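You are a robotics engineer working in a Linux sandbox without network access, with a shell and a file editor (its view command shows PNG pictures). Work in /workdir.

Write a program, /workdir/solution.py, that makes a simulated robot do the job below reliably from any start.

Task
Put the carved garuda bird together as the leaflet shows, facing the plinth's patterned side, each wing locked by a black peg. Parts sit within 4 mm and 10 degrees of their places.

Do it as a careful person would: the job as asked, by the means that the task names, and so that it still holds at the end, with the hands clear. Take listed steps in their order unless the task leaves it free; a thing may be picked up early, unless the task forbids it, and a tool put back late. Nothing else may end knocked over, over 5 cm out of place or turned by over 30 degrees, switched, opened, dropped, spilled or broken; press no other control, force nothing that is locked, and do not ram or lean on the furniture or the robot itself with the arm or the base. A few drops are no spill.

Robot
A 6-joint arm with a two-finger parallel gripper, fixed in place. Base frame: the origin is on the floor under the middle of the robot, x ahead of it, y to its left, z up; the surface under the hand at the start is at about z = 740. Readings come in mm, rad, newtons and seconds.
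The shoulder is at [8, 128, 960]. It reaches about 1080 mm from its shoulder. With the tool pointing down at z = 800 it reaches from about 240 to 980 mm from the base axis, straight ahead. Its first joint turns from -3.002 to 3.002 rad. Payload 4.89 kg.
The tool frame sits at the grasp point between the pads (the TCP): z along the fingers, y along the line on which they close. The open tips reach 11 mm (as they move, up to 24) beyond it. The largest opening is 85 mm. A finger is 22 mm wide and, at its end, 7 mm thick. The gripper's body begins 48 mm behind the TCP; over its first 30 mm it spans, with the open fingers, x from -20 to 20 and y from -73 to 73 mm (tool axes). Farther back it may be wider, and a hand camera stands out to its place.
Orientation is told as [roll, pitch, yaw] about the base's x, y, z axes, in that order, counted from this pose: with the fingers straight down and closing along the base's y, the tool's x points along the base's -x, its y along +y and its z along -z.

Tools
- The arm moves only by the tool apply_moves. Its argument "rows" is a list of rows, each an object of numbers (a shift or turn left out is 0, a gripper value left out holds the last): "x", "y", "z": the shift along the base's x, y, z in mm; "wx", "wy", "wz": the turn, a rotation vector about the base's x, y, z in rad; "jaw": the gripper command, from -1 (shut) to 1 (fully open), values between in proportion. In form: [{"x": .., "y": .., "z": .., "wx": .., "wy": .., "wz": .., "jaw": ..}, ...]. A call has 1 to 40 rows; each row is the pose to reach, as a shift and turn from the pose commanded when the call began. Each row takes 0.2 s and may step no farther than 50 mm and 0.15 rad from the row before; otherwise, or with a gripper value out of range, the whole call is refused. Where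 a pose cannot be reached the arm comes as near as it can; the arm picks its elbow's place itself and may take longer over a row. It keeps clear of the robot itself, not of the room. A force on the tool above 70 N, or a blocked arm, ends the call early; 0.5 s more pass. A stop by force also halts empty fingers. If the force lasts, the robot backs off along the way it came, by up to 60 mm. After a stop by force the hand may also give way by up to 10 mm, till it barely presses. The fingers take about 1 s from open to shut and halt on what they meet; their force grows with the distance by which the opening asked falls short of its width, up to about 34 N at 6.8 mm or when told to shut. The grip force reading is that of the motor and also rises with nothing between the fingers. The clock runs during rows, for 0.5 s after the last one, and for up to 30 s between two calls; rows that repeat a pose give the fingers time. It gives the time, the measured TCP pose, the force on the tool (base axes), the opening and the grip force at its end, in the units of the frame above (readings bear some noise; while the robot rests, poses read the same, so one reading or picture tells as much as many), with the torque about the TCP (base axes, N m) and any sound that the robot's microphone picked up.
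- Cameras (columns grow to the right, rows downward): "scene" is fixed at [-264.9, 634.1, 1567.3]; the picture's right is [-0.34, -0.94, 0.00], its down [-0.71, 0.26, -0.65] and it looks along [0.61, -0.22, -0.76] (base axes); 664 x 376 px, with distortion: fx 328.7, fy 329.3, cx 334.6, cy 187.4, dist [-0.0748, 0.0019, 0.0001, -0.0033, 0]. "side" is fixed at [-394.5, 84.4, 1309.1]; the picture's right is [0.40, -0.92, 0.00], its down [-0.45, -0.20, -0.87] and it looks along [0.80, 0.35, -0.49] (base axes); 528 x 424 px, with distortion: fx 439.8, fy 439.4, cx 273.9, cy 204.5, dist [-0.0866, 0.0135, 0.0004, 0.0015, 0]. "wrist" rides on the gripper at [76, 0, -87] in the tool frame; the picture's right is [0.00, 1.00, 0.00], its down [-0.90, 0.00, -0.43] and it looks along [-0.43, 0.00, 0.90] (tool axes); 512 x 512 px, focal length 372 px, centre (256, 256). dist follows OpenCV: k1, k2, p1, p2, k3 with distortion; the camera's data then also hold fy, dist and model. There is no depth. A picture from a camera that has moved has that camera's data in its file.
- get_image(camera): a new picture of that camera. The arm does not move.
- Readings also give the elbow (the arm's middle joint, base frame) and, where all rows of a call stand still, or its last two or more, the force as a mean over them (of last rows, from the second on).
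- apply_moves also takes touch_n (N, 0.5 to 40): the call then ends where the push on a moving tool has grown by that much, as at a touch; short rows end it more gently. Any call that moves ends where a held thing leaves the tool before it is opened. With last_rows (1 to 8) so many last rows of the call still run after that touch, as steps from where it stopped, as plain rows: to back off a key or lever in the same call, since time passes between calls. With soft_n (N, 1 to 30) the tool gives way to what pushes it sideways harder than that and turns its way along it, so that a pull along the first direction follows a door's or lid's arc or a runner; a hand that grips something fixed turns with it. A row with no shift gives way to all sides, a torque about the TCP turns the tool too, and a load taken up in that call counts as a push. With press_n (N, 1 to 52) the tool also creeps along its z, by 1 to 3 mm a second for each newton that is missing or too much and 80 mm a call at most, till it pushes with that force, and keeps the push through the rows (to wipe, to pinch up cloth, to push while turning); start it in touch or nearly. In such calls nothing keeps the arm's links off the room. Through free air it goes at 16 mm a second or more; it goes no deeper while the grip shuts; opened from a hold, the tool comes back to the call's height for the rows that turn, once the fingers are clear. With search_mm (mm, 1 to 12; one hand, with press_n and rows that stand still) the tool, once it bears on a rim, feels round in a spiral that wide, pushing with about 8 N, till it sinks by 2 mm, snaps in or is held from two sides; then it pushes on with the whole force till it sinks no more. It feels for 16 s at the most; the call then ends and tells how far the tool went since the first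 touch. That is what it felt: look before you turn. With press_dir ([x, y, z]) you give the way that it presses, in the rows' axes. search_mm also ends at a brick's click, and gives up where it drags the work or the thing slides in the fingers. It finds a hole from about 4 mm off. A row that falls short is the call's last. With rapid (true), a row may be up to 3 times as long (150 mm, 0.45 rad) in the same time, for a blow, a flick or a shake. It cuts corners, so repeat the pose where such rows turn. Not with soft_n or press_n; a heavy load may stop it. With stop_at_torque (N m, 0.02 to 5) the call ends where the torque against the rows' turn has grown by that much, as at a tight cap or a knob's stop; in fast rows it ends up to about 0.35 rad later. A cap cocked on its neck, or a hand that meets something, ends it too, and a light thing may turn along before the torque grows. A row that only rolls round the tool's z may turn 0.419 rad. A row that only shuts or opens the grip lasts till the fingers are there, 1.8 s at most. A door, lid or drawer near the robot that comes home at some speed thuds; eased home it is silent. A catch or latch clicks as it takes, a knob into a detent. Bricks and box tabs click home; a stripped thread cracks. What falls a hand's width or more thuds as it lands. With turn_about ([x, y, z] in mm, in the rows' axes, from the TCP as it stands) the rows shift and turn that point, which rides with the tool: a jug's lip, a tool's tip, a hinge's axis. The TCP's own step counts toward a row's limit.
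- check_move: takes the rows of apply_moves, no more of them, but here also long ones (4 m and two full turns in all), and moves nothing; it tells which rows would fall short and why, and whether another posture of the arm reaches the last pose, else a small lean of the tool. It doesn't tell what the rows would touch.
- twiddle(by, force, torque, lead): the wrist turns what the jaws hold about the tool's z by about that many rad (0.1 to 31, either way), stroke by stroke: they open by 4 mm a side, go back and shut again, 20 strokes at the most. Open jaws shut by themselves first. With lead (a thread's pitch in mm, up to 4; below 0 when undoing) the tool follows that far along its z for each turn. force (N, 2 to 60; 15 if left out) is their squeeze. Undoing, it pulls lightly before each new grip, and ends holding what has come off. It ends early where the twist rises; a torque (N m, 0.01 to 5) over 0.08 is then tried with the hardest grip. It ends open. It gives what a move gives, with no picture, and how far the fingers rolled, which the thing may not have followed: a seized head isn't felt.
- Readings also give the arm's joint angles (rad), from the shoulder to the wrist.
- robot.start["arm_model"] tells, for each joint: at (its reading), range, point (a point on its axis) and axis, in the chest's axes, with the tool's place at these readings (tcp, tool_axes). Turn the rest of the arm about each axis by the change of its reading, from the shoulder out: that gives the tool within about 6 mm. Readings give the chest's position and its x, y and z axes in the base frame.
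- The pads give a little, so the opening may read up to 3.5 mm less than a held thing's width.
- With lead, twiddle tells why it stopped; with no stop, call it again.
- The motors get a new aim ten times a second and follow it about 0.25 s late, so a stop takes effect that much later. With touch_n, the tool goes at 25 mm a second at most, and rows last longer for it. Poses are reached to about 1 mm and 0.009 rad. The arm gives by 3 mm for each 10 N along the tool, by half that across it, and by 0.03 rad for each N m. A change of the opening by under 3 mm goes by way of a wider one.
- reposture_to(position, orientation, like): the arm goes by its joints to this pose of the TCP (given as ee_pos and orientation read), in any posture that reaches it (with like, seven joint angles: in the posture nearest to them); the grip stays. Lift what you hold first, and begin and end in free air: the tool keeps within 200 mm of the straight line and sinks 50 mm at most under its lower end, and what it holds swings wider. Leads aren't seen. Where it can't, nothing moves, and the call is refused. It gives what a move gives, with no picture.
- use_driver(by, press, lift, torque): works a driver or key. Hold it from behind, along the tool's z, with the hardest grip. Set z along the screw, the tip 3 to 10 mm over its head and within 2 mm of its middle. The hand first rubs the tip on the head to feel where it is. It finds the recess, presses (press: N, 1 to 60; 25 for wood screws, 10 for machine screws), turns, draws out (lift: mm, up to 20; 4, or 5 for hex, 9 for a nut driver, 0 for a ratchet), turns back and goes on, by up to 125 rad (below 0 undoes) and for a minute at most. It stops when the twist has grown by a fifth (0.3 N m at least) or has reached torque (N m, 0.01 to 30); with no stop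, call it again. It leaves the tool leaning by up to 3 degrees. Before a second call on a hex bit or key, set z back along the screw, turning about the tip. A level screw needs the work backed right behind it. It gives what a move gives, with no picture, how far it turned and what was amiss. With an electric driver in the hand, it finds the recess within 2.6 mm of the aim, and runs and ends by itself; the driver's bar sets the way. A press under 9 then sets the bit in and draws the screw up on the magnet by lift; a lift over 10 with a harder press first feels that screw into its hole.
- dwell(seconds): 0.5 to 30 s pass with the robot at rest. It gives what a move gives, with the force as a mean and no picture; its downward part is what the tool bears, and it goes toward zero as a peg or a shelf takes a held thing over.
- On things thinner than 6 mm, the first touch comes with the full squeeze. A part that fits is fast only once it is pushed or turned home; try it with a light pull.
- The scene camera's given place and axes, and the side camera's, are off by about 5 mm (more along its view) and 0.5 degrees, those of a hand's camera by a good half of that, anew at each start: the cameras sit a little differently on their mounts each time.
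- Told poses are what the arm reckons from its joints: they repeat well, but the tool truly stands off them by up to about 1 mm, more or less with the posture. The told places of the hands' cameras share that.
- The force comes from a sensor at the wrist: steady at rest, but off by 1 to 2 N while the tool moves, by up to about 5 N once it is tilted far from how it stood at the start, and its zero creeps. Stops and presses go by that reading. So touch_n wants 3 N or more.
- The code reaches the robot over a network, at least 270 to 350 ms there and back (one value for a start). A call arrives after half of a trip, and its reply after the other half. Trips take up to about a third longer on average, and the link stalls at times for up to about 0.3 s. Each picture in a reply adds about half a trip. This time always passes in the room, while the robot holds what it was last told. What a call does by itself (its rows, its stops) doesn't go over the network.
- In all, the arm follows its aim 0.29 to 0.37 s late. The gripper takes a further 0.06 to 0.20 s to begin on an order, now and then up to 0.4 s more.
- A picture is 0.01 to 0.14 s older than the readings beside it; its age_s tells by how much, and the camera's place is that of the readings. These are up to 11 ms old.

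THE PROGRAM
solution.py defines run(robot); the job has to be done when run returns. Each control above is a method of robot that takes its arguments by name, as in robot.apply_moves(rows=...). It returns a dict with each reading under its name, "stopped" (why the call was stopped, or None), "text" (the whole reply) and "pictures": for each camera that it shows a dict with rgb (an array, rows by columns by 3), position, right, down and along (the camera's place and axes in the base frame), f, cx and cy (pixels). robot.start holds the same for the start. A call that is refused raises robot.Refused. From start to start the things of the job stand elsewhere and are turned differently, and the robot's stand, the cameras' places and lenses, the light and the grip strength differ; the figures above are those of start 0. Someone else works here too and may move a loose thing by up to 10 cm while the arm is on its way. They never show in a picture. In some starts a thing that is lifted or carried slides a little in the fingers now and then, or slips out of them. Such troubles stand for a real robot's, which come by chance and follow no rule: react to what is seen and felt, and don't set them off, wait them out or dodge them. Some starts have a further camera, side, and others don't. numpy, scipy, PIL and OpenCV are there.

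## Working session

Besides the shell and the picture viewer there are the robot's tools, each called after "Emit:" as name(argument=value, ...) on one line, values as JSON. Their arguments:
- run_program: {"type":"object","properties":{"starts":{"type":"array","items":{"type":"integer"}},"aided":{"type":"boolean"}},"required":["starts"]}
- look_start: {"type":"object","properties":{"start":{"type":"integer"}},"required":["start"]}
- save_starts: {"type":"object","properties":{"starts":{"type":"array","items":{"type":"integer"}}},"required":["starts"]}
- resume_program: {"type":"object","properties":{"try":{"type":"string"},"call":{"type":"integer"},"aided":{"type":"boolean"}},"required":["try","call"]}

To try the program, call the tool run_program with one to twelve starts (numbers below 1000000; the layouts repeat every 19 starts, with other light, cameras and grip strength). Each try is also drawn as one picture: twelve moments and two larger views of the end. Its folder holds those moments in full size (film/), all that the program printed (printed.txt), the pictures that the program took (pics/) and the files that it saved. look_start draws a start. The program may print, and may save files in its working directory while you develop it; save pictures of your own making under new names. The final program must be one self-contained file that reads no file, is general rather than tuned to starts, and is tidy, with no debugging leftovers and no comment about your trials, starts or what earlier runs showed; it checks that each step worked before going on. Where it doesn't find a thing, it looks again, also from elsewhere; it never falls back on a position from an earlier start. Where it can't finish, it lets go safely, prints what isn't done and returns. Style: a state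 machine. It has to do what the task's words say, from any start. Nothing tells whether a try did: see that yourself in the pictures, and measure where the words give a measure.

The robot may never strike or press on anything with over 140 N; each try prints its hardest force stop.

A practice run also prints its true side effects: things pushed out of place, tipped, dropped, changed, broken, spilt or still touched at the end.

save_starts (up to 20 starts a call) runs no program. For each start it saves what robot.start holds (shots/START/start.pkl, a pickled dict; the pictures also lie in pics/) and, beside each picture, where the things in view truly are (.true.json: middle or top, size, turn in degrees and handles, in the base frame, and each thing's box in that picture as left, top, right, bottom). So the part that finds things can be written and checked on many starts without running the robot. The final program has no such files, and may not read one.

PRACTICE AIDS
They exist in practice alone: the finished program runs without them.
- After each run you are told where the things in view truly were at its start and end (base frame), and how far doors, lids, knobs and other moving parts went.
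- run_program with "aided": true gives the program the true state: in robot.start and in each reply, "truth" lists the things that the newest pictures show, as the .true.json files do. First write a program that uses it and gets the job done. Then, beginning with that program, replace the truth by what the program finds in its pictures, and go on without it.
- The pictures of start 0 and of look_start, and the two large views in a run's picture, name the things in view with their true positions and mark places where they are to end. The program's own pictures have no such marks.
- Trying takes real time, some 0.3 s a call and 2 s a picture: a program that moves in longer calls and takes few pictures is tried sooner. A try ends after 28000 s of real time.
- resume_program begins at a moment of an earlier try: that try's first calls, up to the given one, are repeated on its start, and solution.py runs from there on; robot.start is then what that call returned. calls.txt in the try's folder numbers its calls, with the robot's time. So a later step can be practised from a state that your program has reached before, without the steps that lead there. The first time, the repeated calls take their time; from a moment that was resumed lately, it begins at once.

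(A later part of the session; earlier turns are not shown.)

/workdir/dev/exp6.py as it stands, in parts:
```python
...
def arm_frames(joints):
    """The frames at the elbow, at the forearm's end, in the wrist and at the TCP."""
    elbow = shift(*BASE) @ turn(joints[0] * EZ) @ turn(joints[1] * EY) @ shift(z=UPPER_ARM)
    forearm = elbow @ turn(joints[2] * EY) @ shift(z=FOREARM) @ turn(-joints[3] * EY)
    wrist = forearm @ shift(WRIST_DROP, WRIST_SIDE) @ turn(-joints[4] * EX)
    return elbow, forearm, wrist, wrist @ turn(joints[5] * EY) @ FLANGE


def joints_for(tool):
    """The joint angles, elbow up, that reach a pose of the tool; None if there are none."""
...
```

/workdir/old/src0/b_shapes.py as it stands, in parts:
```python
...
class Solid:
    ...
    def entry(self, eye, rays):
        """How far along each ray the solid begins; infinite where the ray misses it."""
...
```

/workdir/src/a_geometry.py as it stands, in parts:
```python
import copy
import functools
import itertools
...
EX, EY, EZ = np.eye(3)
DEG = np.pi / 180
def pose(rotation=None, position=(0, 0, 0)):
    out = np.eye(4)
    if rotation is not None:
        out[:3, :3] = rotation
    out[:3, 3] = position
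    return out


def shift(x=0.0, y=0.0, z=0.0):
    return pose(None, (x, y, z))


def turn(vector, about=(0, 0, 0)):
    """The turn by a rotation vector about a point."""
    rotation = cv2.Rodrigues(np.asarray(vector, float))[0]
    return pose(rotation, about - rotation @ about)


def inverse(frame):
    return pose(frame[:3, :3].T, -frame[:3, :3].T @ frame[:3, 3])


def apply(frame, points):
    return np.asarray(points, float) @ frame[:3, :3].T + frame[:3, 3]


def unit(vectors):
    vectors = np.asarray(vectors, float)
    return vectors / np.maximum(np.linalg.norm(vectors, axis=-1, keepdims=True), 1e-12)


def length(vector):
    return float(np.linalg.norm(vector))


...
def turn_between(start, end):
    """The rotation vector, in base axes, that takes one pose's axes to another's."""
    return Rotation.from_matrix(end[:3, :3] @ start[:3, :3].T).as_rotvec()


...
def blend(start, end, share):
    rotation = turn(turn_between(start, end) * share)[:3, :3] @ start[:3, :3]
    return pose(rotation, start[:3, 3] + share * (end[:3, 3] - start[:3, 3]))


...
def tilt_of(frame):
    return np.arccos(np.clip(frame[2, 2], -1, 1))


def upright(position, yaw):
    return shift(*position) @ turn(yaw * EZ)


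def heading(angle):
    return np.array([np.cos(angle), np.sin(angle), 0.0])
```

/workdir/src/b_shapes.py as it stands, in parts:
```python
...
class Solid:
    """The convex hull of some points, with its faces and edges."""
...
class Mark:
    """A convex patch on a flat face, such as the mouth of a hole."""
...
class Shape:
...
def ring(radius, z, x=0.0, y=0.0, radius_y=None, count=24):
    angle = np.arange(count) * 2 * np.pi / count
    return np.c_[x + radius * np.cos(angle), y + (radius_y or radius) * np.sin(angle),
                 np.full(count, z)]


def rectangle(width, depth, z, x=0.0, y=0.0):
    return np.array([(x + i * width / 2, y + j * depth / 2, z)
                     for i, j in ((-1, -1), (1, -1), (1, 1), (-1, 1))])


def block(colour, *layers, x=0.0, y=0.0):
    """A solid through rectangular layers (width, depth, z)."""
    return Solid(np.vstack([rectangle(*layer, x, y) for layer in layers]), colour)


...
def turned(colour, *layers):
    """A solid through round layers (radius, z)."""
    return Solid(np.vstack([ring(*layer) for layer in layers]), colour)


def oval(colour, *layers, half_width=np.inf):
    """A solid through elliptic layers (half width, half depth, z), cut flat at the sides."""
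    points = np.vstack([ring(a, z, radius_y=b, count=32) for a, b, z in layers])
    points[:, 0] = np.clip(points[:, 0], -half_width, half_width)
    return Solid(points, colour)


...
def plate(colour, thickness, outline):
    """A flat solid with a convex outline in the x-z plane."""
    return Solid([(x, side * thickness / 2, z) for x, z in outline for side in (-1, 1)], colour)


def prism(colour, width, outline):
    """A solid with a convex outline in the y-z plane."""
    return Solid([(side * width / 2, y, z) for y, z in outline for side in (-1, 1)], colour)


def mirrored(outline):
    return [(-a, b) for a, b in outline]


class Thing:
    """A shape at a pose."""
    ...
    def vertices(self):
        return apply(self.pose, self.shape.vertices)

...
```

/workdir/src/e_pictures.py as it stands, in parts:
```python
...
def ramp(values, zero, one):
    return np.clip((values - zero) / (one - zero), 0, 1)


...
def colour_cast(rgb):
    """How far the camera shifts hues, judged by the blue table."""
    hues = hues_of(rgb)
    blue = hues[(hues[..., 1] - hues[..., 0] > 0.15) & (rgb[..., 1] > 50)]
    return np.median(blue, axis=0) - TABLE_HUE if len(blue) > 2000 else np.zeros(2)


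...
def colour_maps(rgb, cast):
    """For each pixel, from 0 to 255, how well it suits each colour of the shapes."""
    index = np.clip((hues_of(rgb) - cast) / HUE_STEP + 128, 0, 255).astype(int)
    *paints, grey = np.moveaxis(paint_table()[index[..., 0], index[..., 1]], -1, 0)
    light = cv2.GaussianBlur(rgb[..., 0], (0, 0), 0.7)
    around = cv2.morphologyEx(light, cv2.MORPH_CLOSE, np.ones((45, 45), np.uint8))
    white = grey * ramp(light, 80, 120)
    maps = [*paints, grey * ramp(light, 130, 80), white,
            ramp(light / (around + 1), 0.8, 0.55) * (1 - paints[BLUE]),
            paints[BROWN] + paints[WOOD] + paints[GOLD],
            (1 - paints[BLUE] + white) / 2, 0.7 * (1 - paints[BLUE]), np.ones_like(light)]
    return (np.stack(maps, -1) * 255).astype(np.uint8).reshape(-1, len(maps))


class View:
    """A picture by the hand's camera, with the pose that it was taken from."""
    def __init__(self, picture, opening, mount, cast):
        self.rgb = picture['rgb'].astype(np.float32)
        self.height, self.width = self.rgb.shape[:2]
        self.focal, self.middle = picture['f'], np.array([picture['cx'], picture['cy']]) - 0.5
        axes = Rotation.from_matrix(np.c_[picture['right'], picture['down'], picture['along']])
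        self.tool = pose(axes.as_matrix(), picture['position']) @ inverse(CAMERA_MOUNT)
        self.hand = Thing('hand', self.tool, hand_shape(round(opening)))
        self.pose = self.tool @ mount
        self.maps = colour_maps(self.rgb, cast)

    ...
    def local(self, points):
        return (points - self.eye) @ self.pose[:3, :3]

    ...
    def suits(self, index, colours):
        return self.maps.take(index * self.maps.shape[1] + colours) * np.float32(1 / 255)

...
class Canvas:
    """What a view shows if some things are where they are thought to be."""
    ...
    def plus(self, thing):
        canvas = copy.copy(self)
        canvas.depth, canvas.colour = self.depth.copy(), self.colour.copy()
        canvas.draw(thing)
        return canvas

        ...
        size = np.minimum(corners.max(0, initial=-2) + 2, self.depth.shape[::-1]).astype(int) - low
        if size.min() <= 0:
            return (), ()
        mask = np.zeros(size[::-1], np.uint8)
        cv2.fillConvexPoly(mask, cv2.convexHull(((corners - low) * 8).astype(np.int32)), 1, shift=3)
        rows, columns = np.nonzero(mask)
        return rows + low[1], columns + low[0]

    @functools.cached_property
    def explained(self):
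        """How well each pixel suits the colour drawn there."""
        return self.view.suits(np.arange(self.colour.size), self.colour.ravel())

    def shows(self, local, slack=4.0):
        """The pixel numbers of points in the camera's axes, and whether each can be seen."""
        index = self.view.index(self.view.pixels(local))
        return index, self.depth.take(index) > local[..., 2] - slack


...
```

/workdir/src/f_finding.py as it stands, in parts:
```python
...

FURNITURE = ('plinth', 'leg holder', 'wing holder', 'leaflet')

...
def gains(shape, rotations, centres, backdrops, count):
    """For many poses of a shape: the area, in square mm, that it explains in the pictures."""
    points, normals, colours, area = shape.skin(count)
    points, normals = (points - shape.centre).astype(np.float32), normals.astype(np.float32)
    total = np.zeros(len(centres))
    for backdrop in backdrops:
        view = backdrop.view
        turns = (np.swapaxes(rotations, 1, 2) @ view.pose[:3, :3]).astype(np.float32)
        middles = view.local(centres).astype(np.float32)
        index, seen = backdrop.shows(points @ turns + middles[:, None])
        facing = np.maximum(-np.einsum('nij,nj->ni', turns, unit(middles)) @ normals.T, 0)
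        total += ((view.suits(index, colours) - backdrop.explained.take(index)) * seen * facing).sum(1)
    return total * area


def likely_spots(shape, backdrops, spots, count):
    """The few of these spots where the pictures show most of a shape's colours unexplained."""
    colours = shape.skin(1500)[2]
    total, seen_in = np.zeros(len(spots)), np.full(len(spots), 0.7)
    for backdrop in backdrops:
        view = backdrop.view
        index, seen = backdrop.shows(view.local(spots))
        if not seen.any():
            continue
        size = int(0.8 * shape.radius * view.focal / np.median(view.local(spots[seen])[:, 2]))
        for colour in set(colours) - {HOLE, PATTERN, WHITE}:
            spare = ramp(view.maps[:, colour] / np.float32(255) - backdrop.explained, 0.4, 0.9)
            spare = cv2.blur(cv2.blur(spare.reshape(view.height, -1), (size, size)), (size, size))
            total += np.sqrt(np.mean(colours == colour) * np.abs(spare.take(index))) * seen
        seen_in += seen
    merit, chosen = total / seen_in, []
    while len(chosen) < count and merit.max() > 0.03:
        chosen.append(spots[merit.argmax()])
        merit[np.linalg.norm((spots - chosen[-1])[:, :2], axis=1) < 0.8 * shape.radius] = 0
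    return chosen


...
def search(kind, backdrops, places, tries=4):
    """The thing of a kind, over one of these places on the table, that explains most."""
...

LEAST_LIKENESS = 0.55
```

View /workdir/tmp/r.png

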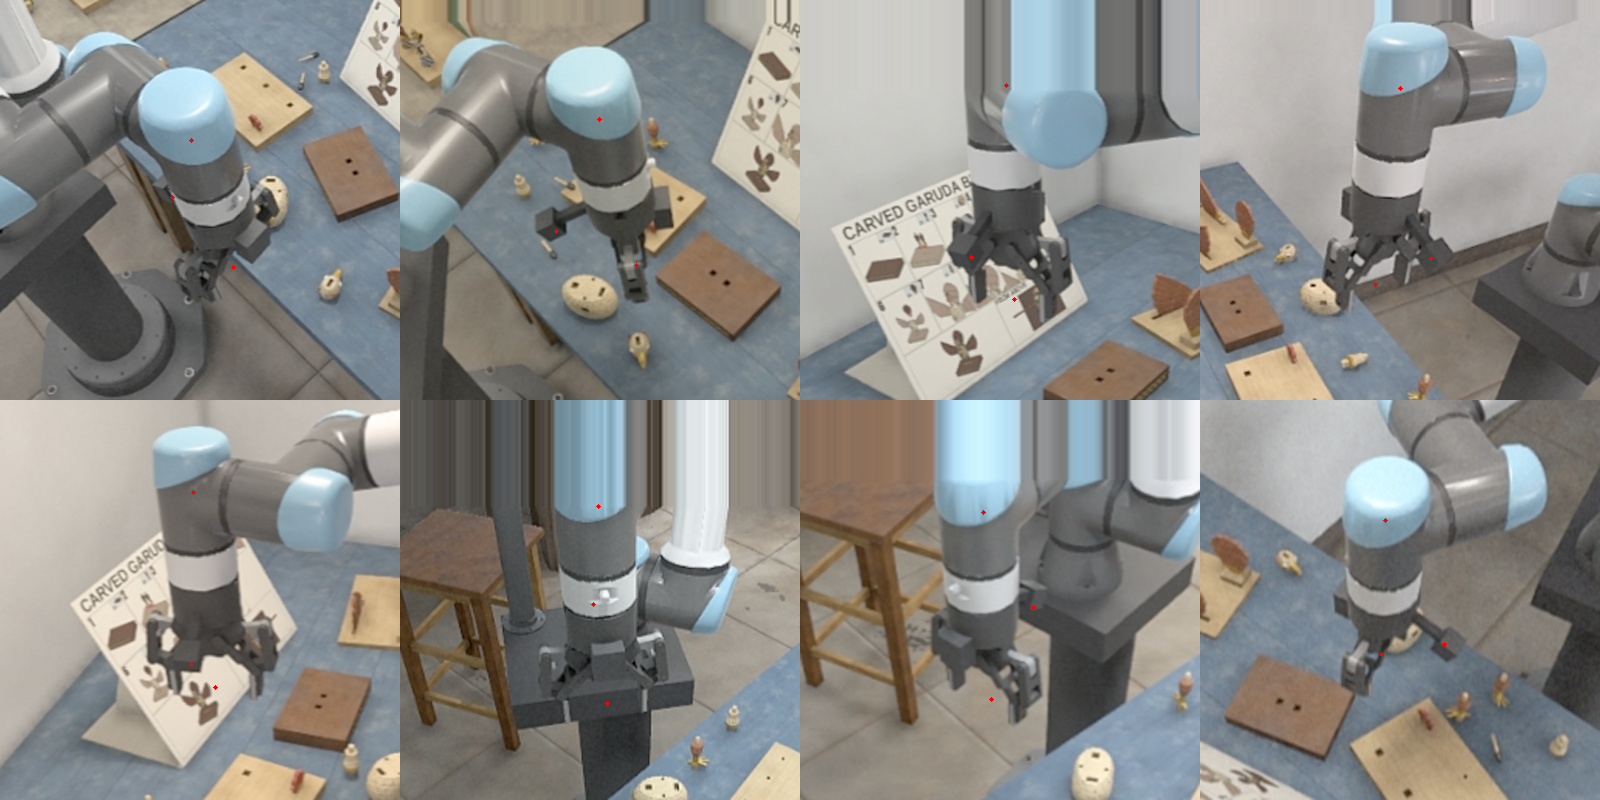

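```bash
cd /workdir && df -h . | tail -1 && cat > src/c_parts.py <<'EOF'


# ----------------------------------------------------------------------------
# The kit. Each part has z up and its front toward -y, as it sits in the bird.
# ----------------------------------------------------------------------------

TABLE_Z = 740.0
SIDES = (-1, 1)


def tenon(width, depth, height):
    return block(WOOD, (width - 2, depth - 2, 0), (width, depth, 1.2), (width, depth, height))


def plinth_shape():
    holes = [Mark(rectangle(10.6, 10.6, 28, 15 * side, 5)) for side in SIDES]
    pattern = Mark(rectangle(150, 14, -60, 0, 14)[:, [0, 2, 1]], -EY, PATTERN)
    return Shape([block(BROWN, (170, 120, 0), (170, 120, 28))], [*holes, pattern])


def leg_shape():
    toes = [rod(GOLD, (0, 0, 20.6), 3.7, (x, y, 18.7), 1.9)
            for x, y in ((0, -23), (8, -18), (-8, -18), (0, 13))]
    return Shape([tenon(10, 10, 17.4), *toes,
                  turned(GOLD, (7.9, 17.4), (7.9, 17.8), (4.9, 23.4)),
                  turned(GOLD, (4.9, 23.4), (4.9, 37.6)),
                  turned(RUSSET, (6, 37.6), (9, 45), (11.2, 57), (10, 66.5)),
                  turned(WOOD, (4, 66.5), (4, 78.9), (2.6, 81))])


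def body_shape():
    trunk = oval(WOOD, (23.3, 35.7, 0), (27.3, 40.5, 7), (30.2, 44.4, 16), (31.3, 46.7, 30),
                 (29.3, 43.2, 44), (24.1, 36, 56), half_width=28)
    flower = np.vstack([ring(radius, z, y=32.2) for radius, z in ((11, -38), (10.6, -44.8), (4, -47.3))])
    holes = [Mark(rectangle(10.6, 10.6, 56, 0, -20)), Mark(rectangle(16.6, 7.6, 56, 0, 26))]
    for side in SIDES:
        holes += [Mark(ring(2.85, 56, 18 * side, 4, count=16)),
                  Mark(rectangle(12.7, 12.7, 28 * side, 4, 36.4)[:, [2, 0, 1]], side * EX),
                  Mark(ring(4.2, 0, 15 * side, -2, count=16), -EZ)]
    return Shape([trunk, Solid(flower[:, [0, 2, 1]], GOLD)], holes)


def wing_shape():
    """The origin is in the middle of the peg's hole, and the wing's tip toward +x."""
    stub = np.vstack([rectangle(5, 5, -11.8), rectangle(12.1, 12.1, -7), rectangle(12.1, 12.1, 10.4)])
    root = [(27.4, -15.5), (28.6, 0), (24.7, 12), (16.8, 20.3)]
    blade = [(83.2, -14.5), (97.4, 2), (106.7, 16), (115, 44), (108.6, 82.6), (72.3, 61.8), (36.3, 37.8)]
    return Shape([Solid(stub[:, [2, 0, 1]], WOOD),
                  plate(GOLD, 6.6, [(10.4, -15.7), (10.4, 13.7), *root]),
                  plate(RUSSET, 6.2, root + blade)],
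                 [Mark(ring(2.7, 6.05 * side, count=16), side * EZ) for side in SIDES])


def peg_shape():
    return Shape([turned(WOOD, (1.25, 0), (2.55, 2.2), (2.55, 32)),
                  turned(BLACK, (5.85, 32), (5.85, 43), (2.7, 47))])


def tail_shape():
    root = [(11.2, 14), (19.8, 29), (10, 33.5)]
    blade = [(19.8, 29), (34, 54), (37.5, 80), (28.3, 92), (19, 102.6), (0, 109.2)]
    return Shape([tenon(16, 7, 14), plate(GOLD, 6, root + mirrored(root)),
                  plate(RUSSET, 5.4, blade + mirrored(blade))])


def neck_shape():
    return Shape([tenon(10, 10, 13.7), turned(GOLD, (12.4, 13.7), (12.4, 20.1)),
                  turned(WOOD, (12.3, 20.1), (12.3, 22), (8.9, 30)),
                  turned(WOOD, (8.9, 30), (9.3, 44.4)),
                  block(WOOD, (8, 8, 44.4), (8, 8, 54.3), (6.2, 6.2, 56))])


def head_shape():
    solids = [oval(WOOD, (11.1, 14.9, 0), (14.7, 19, 7), (15.85, 20.25, 16), (14.3, 18.3, 25),
                   (10.1, 13.3, 32)),
              rod(GOLD, (0, -17, 18.2), 7.4, (0, -29.2, 18.3), 5.9),
              rod(GOLD, (0, -29.2, 18.3), 5.7, (0, -36.1, 13.3), 3.9),
              rod(GOLD, (0, -36.1, 13.3), 3.7, (0, -36.7, 6.6), 1.1),
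              rod(GOLD, (0, -15, 7), 4.9, (0, -28, 6.2), 2)]
    for side in SIDES:
        solids += [rod(RUSSET, (13.3 * side, 1.9, 14), 4, (12.6 * side, 19.1, 26.1), 1.4),
                   rod(WHITE, (10.1 * side, -8.6, 21.3), 4.7, (11.1 * side, -9.1, 21.3), 4.7)]
    return Shape(solids, [Mark(rectangle(6.6, 14.6, 32)), Mark(rectangle(8.6, 8.6, 0), -EZ)])


def crest_shape():
    root = [(11.2, 11), (8, 16.6), (0, 19.4)]
    outer = [(0, 11), (11.2, 11), (20.7, 27.9), (15.8, 30.7)]
    inner = [(0, 11), (15.8, 30.7), (12.5, 40), (6.7, 39.8)]
    middle = [(0, 11), (6.7, 39.8), (0, 45.5), (-6.7, 39.8)]
    feathers = [outer, inner, middle, mirrored(inner), mirrored(outer)]
    return Shape([tenon(14, 6, 11), plate(GOLD, 6.5, root + mirrored(root)),
                  *[plate(RED, 6.2, feather) for feather in feathers]])


def leg_holder_shape():
    holes = [Mark(rectangle(11.2, 11.2, 22, x, 42.5)) for x in (-75, 0, 75)]
    holes += [Mark(ring(3, 22, x, -42.5, count=12)) for x in (-80, -25)]
    return Shape([block(WOOD, (220, 145, 0), (220, 145, 22))],
                 [*holes, Mark(rectangle(15, 7, 22, 75, -42.5))])


def wing_holder_shape():
    slots = [Mark(rectangle(91, 8.4, 12, 56, -45)), Mark(rectangle(91, 8.4, 12, -40, 50)),
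             Mark(rectangle(17, 8, 26, -90, -50))]
    return Shape([block(WOOD, (250, 150, 0), (250, 150, 12)),
                  block(WOOD, (44, 36, 12), (44, 36, 26), x=-90, y=-50)], slots)


def leaflet_shape():
    return Shape([prism(PRINT, 420, [(-96, 0), (-93, 0), (47, 265), (50, 263)]),
                  prism(PRINT, 340, [(-90, 0), (96, 0), (-90, 2), (96, 2)])])


SHAPES = {'plinth': plinth_shape(), 'leg': leg_shape(), 'body': body_shape(),
          'wing': wing_shape(), 'peg': peg_shape(), 'tail': tail_shape(), 'neck': neck_shape(),
          'head': head_shape(), 'crest': crest_shape(), 'leg holder': leg_holder_shape(),
          'wing holder': wing_holder_shape(), 'leaflet': leaflet_shape()}
FURNITURE = ('plinth', 'wing holder', 'leg holder', 'leaflet')
PARTS = ('wing', 'wing', 'tail', 'body', 'head', 'leg', 'leg', 'neck', 'crest', 'peg', 'peg')
SYMMETRY = {'peg': 36, 'tail': 2, 'neck': 4, 'crest': 2}


def same_poses(kind, frame):
    """All the poses in which a part is just the same as in this one."""
    count = SYMMETRY.get(kind, 1)
    return [frame @ turn(2 * np.pi * k / count * EZ) for k in range(count)]


def nearest_same(kind, frame, other):
    return max(same_poses(kind, frame), key=lambda same: (same * other)[:3, :3].sum())


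class Place:
    """Where a part sits in its parent, which way it goes in, and how deep."""

    def __init__(self, name, parent, seat, depth, way=-EZ, tip=(0, 0, 0)):
        self.name, self.kind, self.parent = name, name.split()[-1], parent
        self.seat, self.depth, self.way, self.tip = seat, depth, way, np.array(tip, float)

    def drawn_out(self, frame, distance):
        return frame @ shift(*-self.way * distance)

    def misfit(self, frame, goal):
        """How far a part is short of its goal, how far beside its way there, and how skew."""
        goal = nearest_same(self.kind, goal, frame)
        offset = self.tip - apply(inverse(goal) @ frame, self.tip)
        gap = offset @ self.way
        skew = inverse(goal) @ frame
        angle = tilt_of(skew) if self.kind == 'peg' else length(turn_between(goal, frame))
        return gap, length(offset - gap * self.way), angle


# The leaflet's steps, in their order.
PLACES = {place.name: place for place in (
    Place('left leg', 'plinth', shift(15, 5, 11), 17),
    Place('right leg', 'plinth', shift(-15, 5, 11), 17),
    Place('body', 'plinth', shift(0, 7, 77), 15),
    Place('left wing', 'body', upright((18, 4, 36.4), 0), 22, -EX, (-12, 0, 0)),
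    Place('right wing', 'body', upright((-18, 4, 36.4), np.pi), 22, -EX, (-12, 0, 0)),
    Place('left peg', 'body', shift(18, 4, 24), 32),
    Place('right peg', 'body', shift(-18, 4, 24), 32),
    Place('tail', 'body', shift(0, 26, 42), 14),
    Place('neck', 'body', shift(0, -20, 42.3), 13.7),
    Place('head', 'neck', shift(0, 0, 44.4), 11.6),
    Place('crest', 'head', upright((0, 0, 21), np.pi / 2), 11))}
EOF
cat > src/d_kinematics.py <<'EOF'


# ----------------------------------------------------------------------------
# The robot's own build.
# ----------------------------------------------------------------------------

BASE = np.array([60.0, 0.0, 960.0])
UPPER_ARM, FOREARM, WRIST_SIDE, WRIST_DROP, TOOL_LENGTH = 425.0, 392.0, 134.0, 100.0, 242.0
JOINT_LOW = np.array([-2.9, -1.6, 0.25, -1.1, 0.35, -3.02])
JOINT_HIGH = np.array([2.9, 1.9, 2.8, 4.7, 2.8, 3.02])
FLANGE = pose([[-1, 0, 0], [0, 0, 1], [0, 1, 0]], (0, TOOL_LENGTH, 0))
DOWN = pose(np.diag([-1.0, 1.0, -1.0]))
CAMERA_MOUNT = shift(76.25, 0, -86.85) @ turn(-0.445 * EY) @ turn(90 * DEG * EZ)
WIDE_OPEN = 85
STAND = Thing('stand', np.eye(4), Shape([box(HAND, (-250, 150), (-100, 100), (810, 862))]))


def finger_tip(opening):
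    """How far the finger tips reach beyond the TCP."""
    return np.sqrt(57.15 ** 2 - (opening / 2 - 4.9) ** 2) - 32.5


@functools.cache
def hand_shape(opening):
    """The gripper and its camera in the tool's frame."""
    pad, tip = opening / 2, finger_tip(opening)
    links = [(22, [(pad, tip), (pad + 7, tip), (pad + 7, tip - 38), (pad, tip - 38)]),
             (15, [(pad + 6, tip - 5), (pad + 11, tip - 5), (pad + 13, tip - 11),
                   (pad + 13, tip - 44), (pad + 6, tip - 44)]),
             (27, [(pad + 3, tip - 41), (pad + 29, tip - 44), (pad + 32, tip - 50), (pad + 3, tip - 54)]),
             (39, [(pad + 2, tip - 52), (pad + 13, tip - 50), (20, -80), (7, -77)]),
             (27, [(pad + 31, tip - 47), (pad + 19, tip - 52), (30, -83),
                   (61 + pad / 5, -58 - pad * 0.68)])]
    fingers = [prism(HAND, width, side) for width, outline in links
               for side in (outline, mirrored(outline))]
    housing = apply(CAMERA_MOUNT, np.vstack([rectangle(44, 44, -2), rectangle(44, 44, -36)]))
    return Shape([*fingers, block(HAND, (40, 76, -50), (40, 76, -78)),
                  turned(HAND, (40, -72), (46, -150), (46, -230)),
                  box(HAND, (-60, 0), (-20, 20), (-190, -100)),
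                  Solid(np.vstack([housing, rectangle(10, 24, -145, 35)]), HAND)])


def hand_at(tool, opening):
    return Thing('hand', tool, hand_shape(round(opening)))


EOF
sed -n '/^def arm_frames/,$p' old/d_kinematics.py >> src/d_kinematics.py
cat >> src/d_kinematics.py <<'EOF'


def arm_links(joints):
    """The middle lines of the shoulder and upper arm, the forearm, and the wrist's links."""
    elbow, forearm, wrist, _ = arm_frames(joints)
    shoulder = apply(elbow, [(0, 0, -UPPER_ARM), (0, 150, -UPPER_ARM), (0, 138, 0)])
    return np.array([(BASE - 100 * EZ, BASE), shoulder[:2], shoulder[1:],
                     (elbow[:3, 3], forearm[:3, 3]),
                     apply(forearm, [(0, -20, 0), (0, WRIST_SIDE, 0)]),
                     apply(forearm, [(-25, WRIST_SIDE, 0), (WRIST_DROP, WRIST_SIDE, 0)]),
                     apply(wrist, [(0, -25, 0), (0, 30, 0)])])


def distance_to_lines(points, lines):
    """The least distance between some points and some straight pieces of line."""
    least = np.inf
    for start, end in lines:
        span, offsets = end - start, points - start
        shares = np.clip(offsets @ span / (span @ span), 0, 1)
        least = ((offsets - shares[:, None] * span) ** 2).sum(1).min(initial=least)
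    return np.sqrt(least)
EOF
python3 - <<'EOF'
s=open('/workdir/src/e_pictures.py').read()
s=s.replace("Thing('hand', self.tool, hand_shape(round(opening)))","hand_at(self.tool, opening)").replace("(1 - paints[BLUE] + white) / 2, 0.7 * (1 - paints[BLUE]), np.ones_like(light)]","other + 0.3 * white, other, np.ones_like(light)]").replace("    white = grey * ramp(light, 80, 120)\n","    white, other = grey * ramp(light, 80, 120), 0.7 * (1 - paints[BLUE])\n")
open('/workdir/src/e_pictures.py','w').write(s)
s=open('/workdir/src/f_finding.py').read()
s=s.replace("\n\nLEAST_LIKENESS = 0.55\n","").replace("FURNITURE = ('plinth', 'leg holder', 'wing holder', 'leaflet')","LEAST_LIKENESS = 0.55")
open('/workdir/src/f_finding.py','w').write(s)
EOF
cat > src/g_space.py <<'EOF'


# ----------------------------------------------------------------------------
# Free space, and ways through it.
# ----------------------------------------------------------------------------

CARRY_HEIGHT = TABLE_Z + 110


def line(start, end, step):
    """Poses from just after the start to the end, near enough to each other to be rows."""
    count = max(length((end - start)[:3, 3]) / step, length(turn_between(start, end)) / 0.14)
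    count = max(1, int(np.ceil(count)))
    return [blend(start, end, k / count) for k in range(1, count + 1)]


def sweep(start, end, straightness, step):
    """Poses that turn as the joints would turn, on a more or less straight way."""
    first, last = joints_for(start), joints_for(end)
    if first is None or last is None:
        return None
    count = int(max(length((end - start)[:3, 3]) / step, np.abs(last - first).max() / 0.12)) + 1
    poses = [start]
    for share in np.arange(1, count + 1) / count:
        frame = arm_frames(first + share * (last - first))[3]
        frame[:3, 3] += straightness * (blend(start, end, share) - frame)[:3, 3]
        poses += line(poses[-1], frame, step)
    return poses[1:]


def raised(frame, height):
    return shift(z=max(0.0, height - frame[2, 3])) @ frame


class Space:
    """The room that some things on the table leave to the arm."""

    def __init__(self, table, things):
        nothing = np.zeros((0, 3))
        self.fine = np.vstack([nothing, *[t.cloud for t in things if t.kind != 'leaflet']])
        self.coarse = np.vstack([STAND.cloud, *[t.cloud for t in things if t.kind == 'leaflet']])
        self.sparse = np.vstack([self.fine[::12], self.coarse[::3]])
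        # Walls may stand anywhere beyond the table and the robot's own place.
        floor = np.vstack([table.vertices, ring(480, 0, *BASE[:2])])[:, :2]
        self.walls = ConvexHull(floor).equations

    def to_walls(self, points):
        return -(points[:, :2] @ self.walls[:, :2].T + self.walls[:, 2]).max()

    def reaches(self, tool, margin=15.0):
        """Whether the arm gets to a pose, clear of the room, the things and itself."""
        joints = joints_for(tool)
        if joints is None:
            return False
        links = arm_links(joints)
        wrist = links[4:].reshape(-1, 3)
        hand = hand_at(tool, WIDE_OPEN).vertices
        return margin < min(self.to_walls(wrist) - 45, wrist[:, 2].min() - TABLE_Z - 45,
                            distance_to_lines(hand, links[:3]) - 65,
                            distance_to_lines(wrist, links[:3]) - 110,
                            distance_to_lines(hand, links[3:4]) - 45,
                            distance_to_lines(self.sparse, links[3:]) - 45)

    def clearance(self, thing, within=25.0):
        return min(thing.distance(self.fine, within), thing.distance(self.coarse, within + 12) - 12)

    def passes(self, poses, load, margin, height=TABLE_Z):
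        """Whether the things that ride on the tool stay clear all along some poses."""
        for tool in poses:
            for thing in load:
                thing = thing.at(tool @ thing.pose)
                if thing.vertices[:, 2].min() < height or self.clearance(thing, margin) < margin:
                    return False
        return all(self.reaches(tool, 5.0) for tool in poses)

    def ways(self, start, end, load, step):
        """Clear ways from one pose to another, up, across and down, the lowest first."""
        far = length((end - start)[:2, 3]) > 150
        floor = CARRY_HEIGHT if far else TABLE_Z + 20
        heights = np.arange(min(start[2, 3], end[2, 3]), TABLE_Z + 480, 25)
        for straightness, height in itertools.product((1.0, 0.5, 0.0), heights):
            first, last = raised(start, height), raised(end, height)
            across = sweep(first, last, straightness, step)
            if across and self.passes([first, *across], load, 18.0, floor):
                up = line(start, first, step) if first[2, 3] > start[2, 3] else []
                down = line(last, end, step) if last[2, 3] > end[2, 3] else []
                if self.passes(up + down, load, 1.0):
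                    yield up + across + down


def vantage(target, distance, azimuth, elevation):
    """The tool's pose from which the camera looks at a point, with the fingers above it."""
    along = heading(azimuth) * np.cos(elevation) - EZ * np.sin(elevation)
    right = heading(azimuth + np.pi / 2)
    camera = pose(np.c_[right, np.cross(along, right), along], target - along * distance)
    return camera @ inverse(CAMERA_MOUNT)


def effort(start, end):
    """Roughly how long it takes to go between two poses that are both in reach."""
    first, last = joints_for(start), joints_for(end)
    return 0.0 if first is None else np.abs(last - first) @ (2, 2, 1, 0.5, 1, 1)
EOF
cat > src/h_grasps.py <<'EOF'


# ----------------------------------------------------------------------------
# Grasps that suit both where a part lies and where it is to go.
# ----------------------------------------------------------------------------

# Where a part can be pinched: the middle, the line of closing (None for any line across
# a round part), the width, and how much worse than the best pinch that is.
PINCHES = {
    'leg': [((0, 0, 57), None, 22, 0)],
    'body': [((0, 0, 32), EX, 56, 0), ((0, -25, 28), EZ, 56, 2), ((0, 25, 28), EZ, 56, 2),
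             ((14, 0, 28), EZ, 56, 2), ((-14, 0, 28), EZ, 56, 2)],
    'wing': [((48, 0, 14), EY, 7, 0), ((65, 0, 30), EY, 7, 1), ((85, 0, 35), EY, 7, 2),
             ((33, 0, 7), (-0.34, 0, 0.94), 48, 4)],
    'peg': [((0, 0, 37.5), None, 12, 0)],
    'tail': [((0, 0, 62), EY, 7, 0), ((0, 0, 80), EY, 7, 1), ((0, 0, 74), EX, 75, 4)],
    'neck': [((0, 0, 37), None, 20, 0), ((0, 0, 18), None, 25, 3)],
    'head': [((0, 0, 16), EX, 34, 0), ((0, -10, 14), EY, 60, 3), ((0, 0, 16), EZ, 32, 3)],
    'crest': [((0, 0, 28), EY, 7, 0), ((0, 0, 28), EX, 42, 4)]}

# Where on the pad the pinch lies: across it, back from its tip, and how much worse that is.
PAD_SPOTS = [(0, 14, 0), (0, 9, 0.2), (0, 6, 0.5), (0, 4, 1), (0, 2.4, 3),
             (5, 4, 1.2), (-5, 4, 1.2), (7.7, 3.3, 1.5), (-7.7, 3.3, 1.5),
             (9.3, 1.7, 5), (-9.3, 1.7, 5)]
APPROACH = 45.0
STAND_OFF = 25.0
LOOSE_DEPTH = {'peg': 12.0}


class Grasp:
    """The tool's pose in a part's frame, with the openings for taking and for leaving it."""

    def __init__(self, frame, point, width, cost):
        self.frame, self.point, self.width, self.cost = frame, point, width, cost
        self.taking = self.leaving = WIDE_OPEN


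def lean_cost(tool):
    return (np.arccos(np.clip(-tool[2, 2], -1, 1)) / (45 * DEG)) ** 2


def closing_lines(part, axis):
    if axis is not None:
        return [side * unit(axis) for side in SIDES]
    if tilt_of(part.pose) < 20 * DEG:
        return [heading(angle * DEG) for angle in range(0, 360, 30)]
    level = unit(np.cross(part.pose[2, :3], EZ))
    return [side * apply(turn(angle * DEG * EZ), level) for side in SIDES for angle in (0, -20, 20)]


def grasps_of(part):
    """The grasps that keep the hand above the table, the best first."""
    grasps = []
    for point, axis, width, cost in PINCHES[part.kind]:
        hand = hand_shape(width).vertices
        for closing in closing_lines(part, axis):
            across = unit(np.cross(closing, -EZ if abs(closing[2]) < 0.9 else EY))
            pinch = pose(np.c_[across, closing, np.cross(across, closing)], point)
            for angle, (x, back, extra) in itertools.product(range(0, 360, 15), PAD_SPOTS):
                frame = pinch @ turn(angle * DEG * EY) @ shift(-x, 0, back - finger_tip(width))
                tool = part.pose @ frame
                if (hand @ tool[2, :3]).min() + tool[2, 3] > part.vertices[:, 2].min() + 0.7:
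                    price = cost + extra + lean_cost(tool) + 3 * abs(tool[2, 1])
                    grasps.append(Grasp(frame, np.array(point, float), width, price))
    return sorted(grasps, key=lambda grasp: grasp.cost)


def room_to_open(part, grasp, space, extras):
    """The first opening with which the hand can come and go, and its clearance; or None."""
    tool = part.pose @ grasp.frame
    clearance = space.clearance(hand_at(tool, grasp.width), 6.0)
    backed = [tool @ shift(z=-distance) for distance in (0, 12, 27, APPROACH)]
    if clearance < 0.6 or not (space.reaches(tool) and space.reaches(backed[-1])):
        return None
    for extra in extras:
        opening = min(WIDE_OPEN, grasp.width + extra)
        hands = [hand_at(frame, opening) for frame in backed]
        least = min(space.clearance(hand, clearance) for hand in hands)
        if least > min(clearance - 0.1, extra / 5) and all(hand.distance(part.cloud, 2) > 1 for hand in hands):
            return opening, least
    return None


def takes(part, grasp, space):
    """The clearance with which a grasp can take a part where it lies, or None."""
    closed = hand_at(part.pose @ grasp.frame, grasp.width + 2)
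    room = closed.distance(part.cloud, 1) > 0 and room_to_open(part, grasp, space, (24, 14, 8))
    if not room:
        return None
    grasp.taking = room[0]
    return room[1]


def hidden(point, eye, things):
    ray = point + unit(eye - point) * np.arange(9, 90, 2.0)[:, None]
    return any(thing.distance(ray, 1) < 0 for thing in things)


class Plan:
    """A grasp and the pose at which to let go of the part: at a place, or on the table."""

    def __init__(self, grasp, goal, place=None, short=0.0):
        self.grasp, self.goal, self.place, self.short = grasp, goal, place, short


def leaves(part, grasp, place, goal, space):
    """A plan to fit a part at a place with a grasp, and its clearance; or None."""
    for short in np.arange(0, LOOSE_DEPTH.get(part.kind, 0) + 1, 3):
        frame = place.drawn_out(goal, short)
        if hand_at(frame @ grasp.frame, grasp.width).vertices[:, 2].min() < TABLE_Z + 5:
            continue
        room = room_to_open(part.at(frame), grasp, space, (16, 10, 6))
        way_in = [place.drawn_out(goal, out) @ grasp.frame
                  for out in np.linspace(short, place.depth + STAND_OFF, 5)]
        if room and space.passes(way_in, [hand_at(np.eye(4), grasp.width)], 1.0):
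            plan = Plan(copy.copy(grasp), goal, place, short)
            plan.grasp.leaving = room[0]
            return plan, room[1]
    return None


def fitting_plans(part, goals, space):
    """Plans that take a part straight to one of some places, the best first."""
    options = []
    for grasp in grasps_of(part):
        eye = apply(grasp.frame, CAMERA_MOUNT[:3, 3])
        for place, goal in goals.items():
            blind = hidden(place.tip, eye, [part.at(np.eye(4))])
            for same in goal:
                options.append((grasp.cost + lean_cost(same @ grasp.frame) + 2 * blind,
                                grasp, place, same))
    plans, taken = [], functools.cache(lambda grasp: takes(part, grasp, space))
    for cost, grasp, place, goal in sorted(options, key=lambda option: option[0]):
        if len(plans) >= 60 or (len(plans) >= 6 and cost > min(price for price, _ in plans)):
            break
        found = taken(grasp) and leaves(part, grasp, place, goal, space)
        if found:
            roll = max(abs(joints_for(frame @ grasp.frame)[5])
                       for frame in (part.pose, place.drawn_out(goal, found[0].short)))
            plans.append((cost + 2 / taken(grasp) + 3 / found[1] + found[0].short / 10
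                          + 6 / found[0].grasp.leaving + (roll / 2.6) ** 8, found[0]))
    return [plan for _, plan in sorted(plans, key=lambda entry: entry[0])]
EOF
cat > src/i_arm.py <<'EOF'


# ----------------------------------------------------------------------------
# Driving the arm.
# ----------------------------------------------------------------------------

class Mishap(Exception):
    """A step went otherwise than planned."""


class Dropped(Mishap):
    """The held part has left the fingers."""


class Arm:
    """Moves the tool through poses in the base frame, and takes pictures."""

    def __init__(self, robot):
        self.robot, self.reading = robot, robot.start
        self.mount, self.bias = CAMERA_MOUNT, np.zeros(6)
        self.held = None
        self.aim = self.tool
        self.cast = colour_cast(self.picture()['rgb'])

    @property
    def tool(self):
        """The measured pose, made to agree with the camera's."""
        axes = pose(Rotation.from_euler('xyz', self.reading['orientation']).as_matrix())
        return shift(*self.reading['ee_pos'] + self.bias[:3]) @ turn(self.bias[3:]) @ axes @ DOWN

    @property
    def opening(self):
        return float(np.clip(self.reading['width'], 0, WIDE_OPEN))

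    @property
    def load(self):
        """The hand and what it holds, in the tool's frame."""
        return [hand_at(np.eye(4), self.opening)] + ([self.held] if self.held else [])

    def picture(self):
        return self.robot.get_image(camera='wrist')['pictures']['wrist']

    def look(self, touching=False):
        view = View(self.picture(), self.opening, self.mount, self.cast)
        self.bias += 0.2 * np.r_[(view.tool - self.tool)[:3, 3], turn_between(self.tool, view.tool)]
        if not touching:
            self.aim = blend(self.aim, view.tool, 0.6)
        return view

    def rows(self, poses, opening=None):
        jaw = {} if opening is None else {'jaw': float(2 * opening / WIDE_OPEN - 1)}
        shifts = [np.r_[(frame - self.aim)[:3, 3], turn_between(self.aim, frame)] for frame in poses]
        return [dict(zip(('x', 'y', 'z', 'wx', 'wy', 'wz'), row.tolist()), **jaw) for row in shifts]

    def can_follow(self, poses):
        picks = np.unique(np.linspace(0, len(poses) - 1, 40).round().astype(int))
        try:
            reply = self.robot.check_move(rows=self.rows([poses[k] for k in picks]))
        except self.robot.Refused:
            return False
        return 'would fall short' not in reply

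    def follow(self, poses, opening=None, touch=None):
        """Go through the poses; False if a touch of so many newtons ended that early."""
        limits = {} if touch is None else {'touch_n': touch}
        for first in range(0, len(poses), 40):
            batch = poses[first:first + 40]
            self.reading = self.robot.apply_moves(rows=self.rows(batch, opening), **limits)
            stopped = self.reading['stopped']
            astray = (length((self.tool - batch[-1])[:3, 3]) > 3
                      or length(turn_between(self.tool, batch[-1])) > 0.03)
            self.aim = self.tool if stopped or astray else batch[-1]
            if self.held and ('left the tool' in (stopped or '') or self.opening < 2):
                raise Dropped(f'the {self.held.kind} slipped out of the fingers')
            if touch and (stopped or astray):
                return False
            if stopped or astray:
                raise Mishap(stopped or 'the arm fell short of its aim')
        return True

    def eased(self, poses):
        """The poses with a short last step, which lets the arm end just on its aim."""
        before = ([self.aim] + poses)[-2]
        distance = length((poses[-1] - before)[:3, 3])
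        share = 1 - 3 / distance if distance > 6 else 0.5
        return poses[:-1] + [blend(before, poses[-1], share), poses[-1]]

    def go(self, end, step=12.0):
        self.follow(self.eased(line(self.aim, end, step)))

    def feel(self, end, step, force):
        """Go straight toward a pose; False if something was in the way."""
        return self.follow(line(self.aim, end, step), touch=force)

    def travel(self, end, space, opening=None):
        """Go to a pose by a clear way; False if there is none."""
        load = self.load + ([] if opening is None else [hand_at(np.eye(4), opening)])
        for way in itertools.islice(space.ways(self.aim, end, load, 30 if self.held else 45), 0, 24, 3):
            if self.can_follow(way):
                return self.follow(self.eased(way), opening)
        return False

    def grip(self, opening):
        self.follow([self.aim], opening)
EOF
cat > src/j_scene.py <<'EOF'


# ----------------------------------------------------------------------------
# What is known of the table and the things on it.
# ----------------------------------------------------------------------------

class TableMap:
    """Which cells of the table's plane have been seen, and which of them are table."""

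    CELL = 10.0

    def __init__(self):
        steps = np.arange(-1200, 1201, self.CELL)
        self.cells = np.stack(np.meshgrid(BASE[0] + steps, BASE[1] + steps, [TABLE_Z]), -1)[:, :, 0]
        self.radius = np.linalg.norm((self.cells - BASE)[..., :2], axis=-1)
        self.seen, self.blue = np.zeros((2, *self.radius.shape))

    def add(self, view):
        index, seen = Canvas(view, []).shows(view.local(self.cells))
        seen &= np.linalg.norm(self.cells - view.eye, axis=-1) < 700
        self.seen += seen
        self.blue += seen * (view.suits(index, BLUE) > 0.7)

    def top(self):
        """The mask of the table's top, as far as it is known."""
        blue = ndimage.binary_opening((self.blue > 0.3 * self.seen) & (self.radius > 170), iterations=2)
        labels, count = ndimage.label(ndimage.binary_dilation(blue, iterations=3))
        if not count:
            raise Mishap('the table is not in view')
        blue &= labels == np.bincount(labels[blue]).argmax()
        corners = cv2.convexHull(cv2.findNonZero(blue.astype(np.uint8)))
        return cv2.fillConvexPoly(np.zeros(blue.shape, np.uint8), corners, 1) > 0

    def table(self):
        cells = self.cells[self.top()]
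        return Thing('table', np.eye(4), Shape([Solid(np.vstack([cells, cells - 20 * EZ]), BLUE)]))

    def wanted_spots(self, here):
        """Spots from above which much more of the table would be seen, the best first."""
        top = self.top()
        beyond = ndimage.binary_dilation(top, iterations=15) & (self.seen == 0)
        wanted = (top * ramp(self.seen, 2.4, 0) + beyond) * (self.radius < 1050)
        merit = ndimage.uniform_filter(wanted, 48)[::6, ::6].ravel()
        spots = self.cells[::6, ::6].reshape(-1, 3)
        order = np.argsort(-merit / (1500 + np.linalg.norm(spots - here, axis=1)))
        return spots[order[merit[order] > 0.08]]


class Scene:
    """The table, the loose things on it, and the bird as far as it is built."""

    def __init__(self, table):
        self.table = table
        self.loose = []
        self.bird = {}

    def things(self, *but):
        return [thing for thing in (*self.bird.values(), *self.loose) if thing not in but]

    def space(self, *but):
        return Space(self.table, self.things(*but))

    def backdrops(self, views, *but, also=()):
        return [Canvas(view, [self.table, *self.things(*but), *also]) for view in views]

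    def places(self, around=None, reach=150.0, spacing=6.0):
        """A grid of points on the table, all of it or around a point."""
        top = self.table.shape.solids[0]
        axes = [np.arange(top.low[k], top.high[k], spacing) for k in (0, 1)]
        points = np.stack(np.meshgrid(*axes, [TABLE_Z - 10]), -1).reshape(-1, 3)
        if around is not None:
            points = points[np.linalg.norm((points - around)[:, :2], axis=1) < reach]
        return points[top.distance(points) < 0, :2]

    def missing(self, kinds):
        known = collections.Counter(thing.kind for thing in self.things())
        return list((collections.Counter(kinds) - known).elements())

    def discover(self, kinds, views, around=None, reach=150.0):
        """Search the views for those of some things that are not yet known."""
        backdrops, places = self.backdrops(views), self.places(around, reach)
        for kind in self.missing(kinds):
            thing = search(kind, backdrops, places)
            if thing:
                backdrops = [backdrop.plus(thing) for backdrop in backdrops]
                if kind == 'plinth':
                    self.bird[kind] = thing
                else:
                    self.loose.append(thing)

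    def move(self, name, thing):
        """Note a new pose of a part of the bird; what sits on that part goes along."""
        motion = thing.pose @ inverse(self.bird[name].pose)
        self.bird[name] = thing
        for child, part in self.bird.items():
            if child in PLACES and PLACES[child].parent == name:
                self.move(child, part.at(motion @ part.pose))

    def ideal(self, name):
        """Where a part sits if every joint is true."""
        if name == 'plinth':
            return self.bird[name].pose
        return self.ideal(PLACES[name].parent) @ PLACES[name].seat

    def goal(self, place):
        """Where a part is to go: into its parent as that stands, as true as the play allows."""
        seat = self.bird[place.parent].pose @ place.seat
        error = turn_between(seat, self.ideal(place.name))
        error *= min(0.7, 1.5 * DEG / (length(error) + 1e-9))
        return turn(error, apply(place.drawn_out(seat, place.depth), place.tip)) @ seat

    def misfit(self, place, thing):
        return place.misfit(thing.pose, self.bird[place.parent].pose @ place.seat)

    def is_in(self, place, thing):
        gap, beside, angle = self.misfit(place, thing)
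        return -4 < gap < place.depth - 2 and beside < 4 and angle < 15 * DEG

    def is_home(self, place):
        if place.name not in self.bird:
            return False
        gap, beside, angle = self.misfit(place, self.bird[place.name])
        return gap < 1.5 and beside < 3 and angle < 8 * DEG
EOF
python3 - <<'EOF'
s=open('/workdir/src/a_geometry.py').read()
s=s.replace("import copy\n","import collections\nimport copy\nimport enum\n")
open('/workdir/src/a_geometry.py','w').write(s)
s=open('/workdir/src/e_pictures.py').read()
s=s.replace("""    @functools.cached_property
    def explained(self):
        \"\"\"How well each pixel suits the colour drawn there.\"\"\"
        return self.view.suits(np.arange(self.colour.size), self.colour.ravel())
""","""    def surplus(self, index, colours):
        \"\"\"By how much some colours suit some pixels better than those drawn there.\"\"\"
        return self.view.suits(index, colours) - self.view.suits(index, self.colour.take(index))
""")
open('/workdir/src/e_pictures.py','w').write(s)
s=open('/workdir/src/f_finding.py').read()
s=s.replace("((view.suits(index, colours) - backdrop.explained.take(index)) * seen * facing)","(backdrop.surplus(index, colours) * seen * facing)").replace("ramp(view.maps[:, colour] / np.float32(255) - backdrop.explained, 0.4, 0.9)","ramp(backdrop.surplus(np.arange(len(view.maps)), colour), 0.4, 0.9)")
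open('/workdir/src/f_finding.py','w').write(s)
EOF
```

```text
/dev/vda        252G  1.8G   80G   3% /
```

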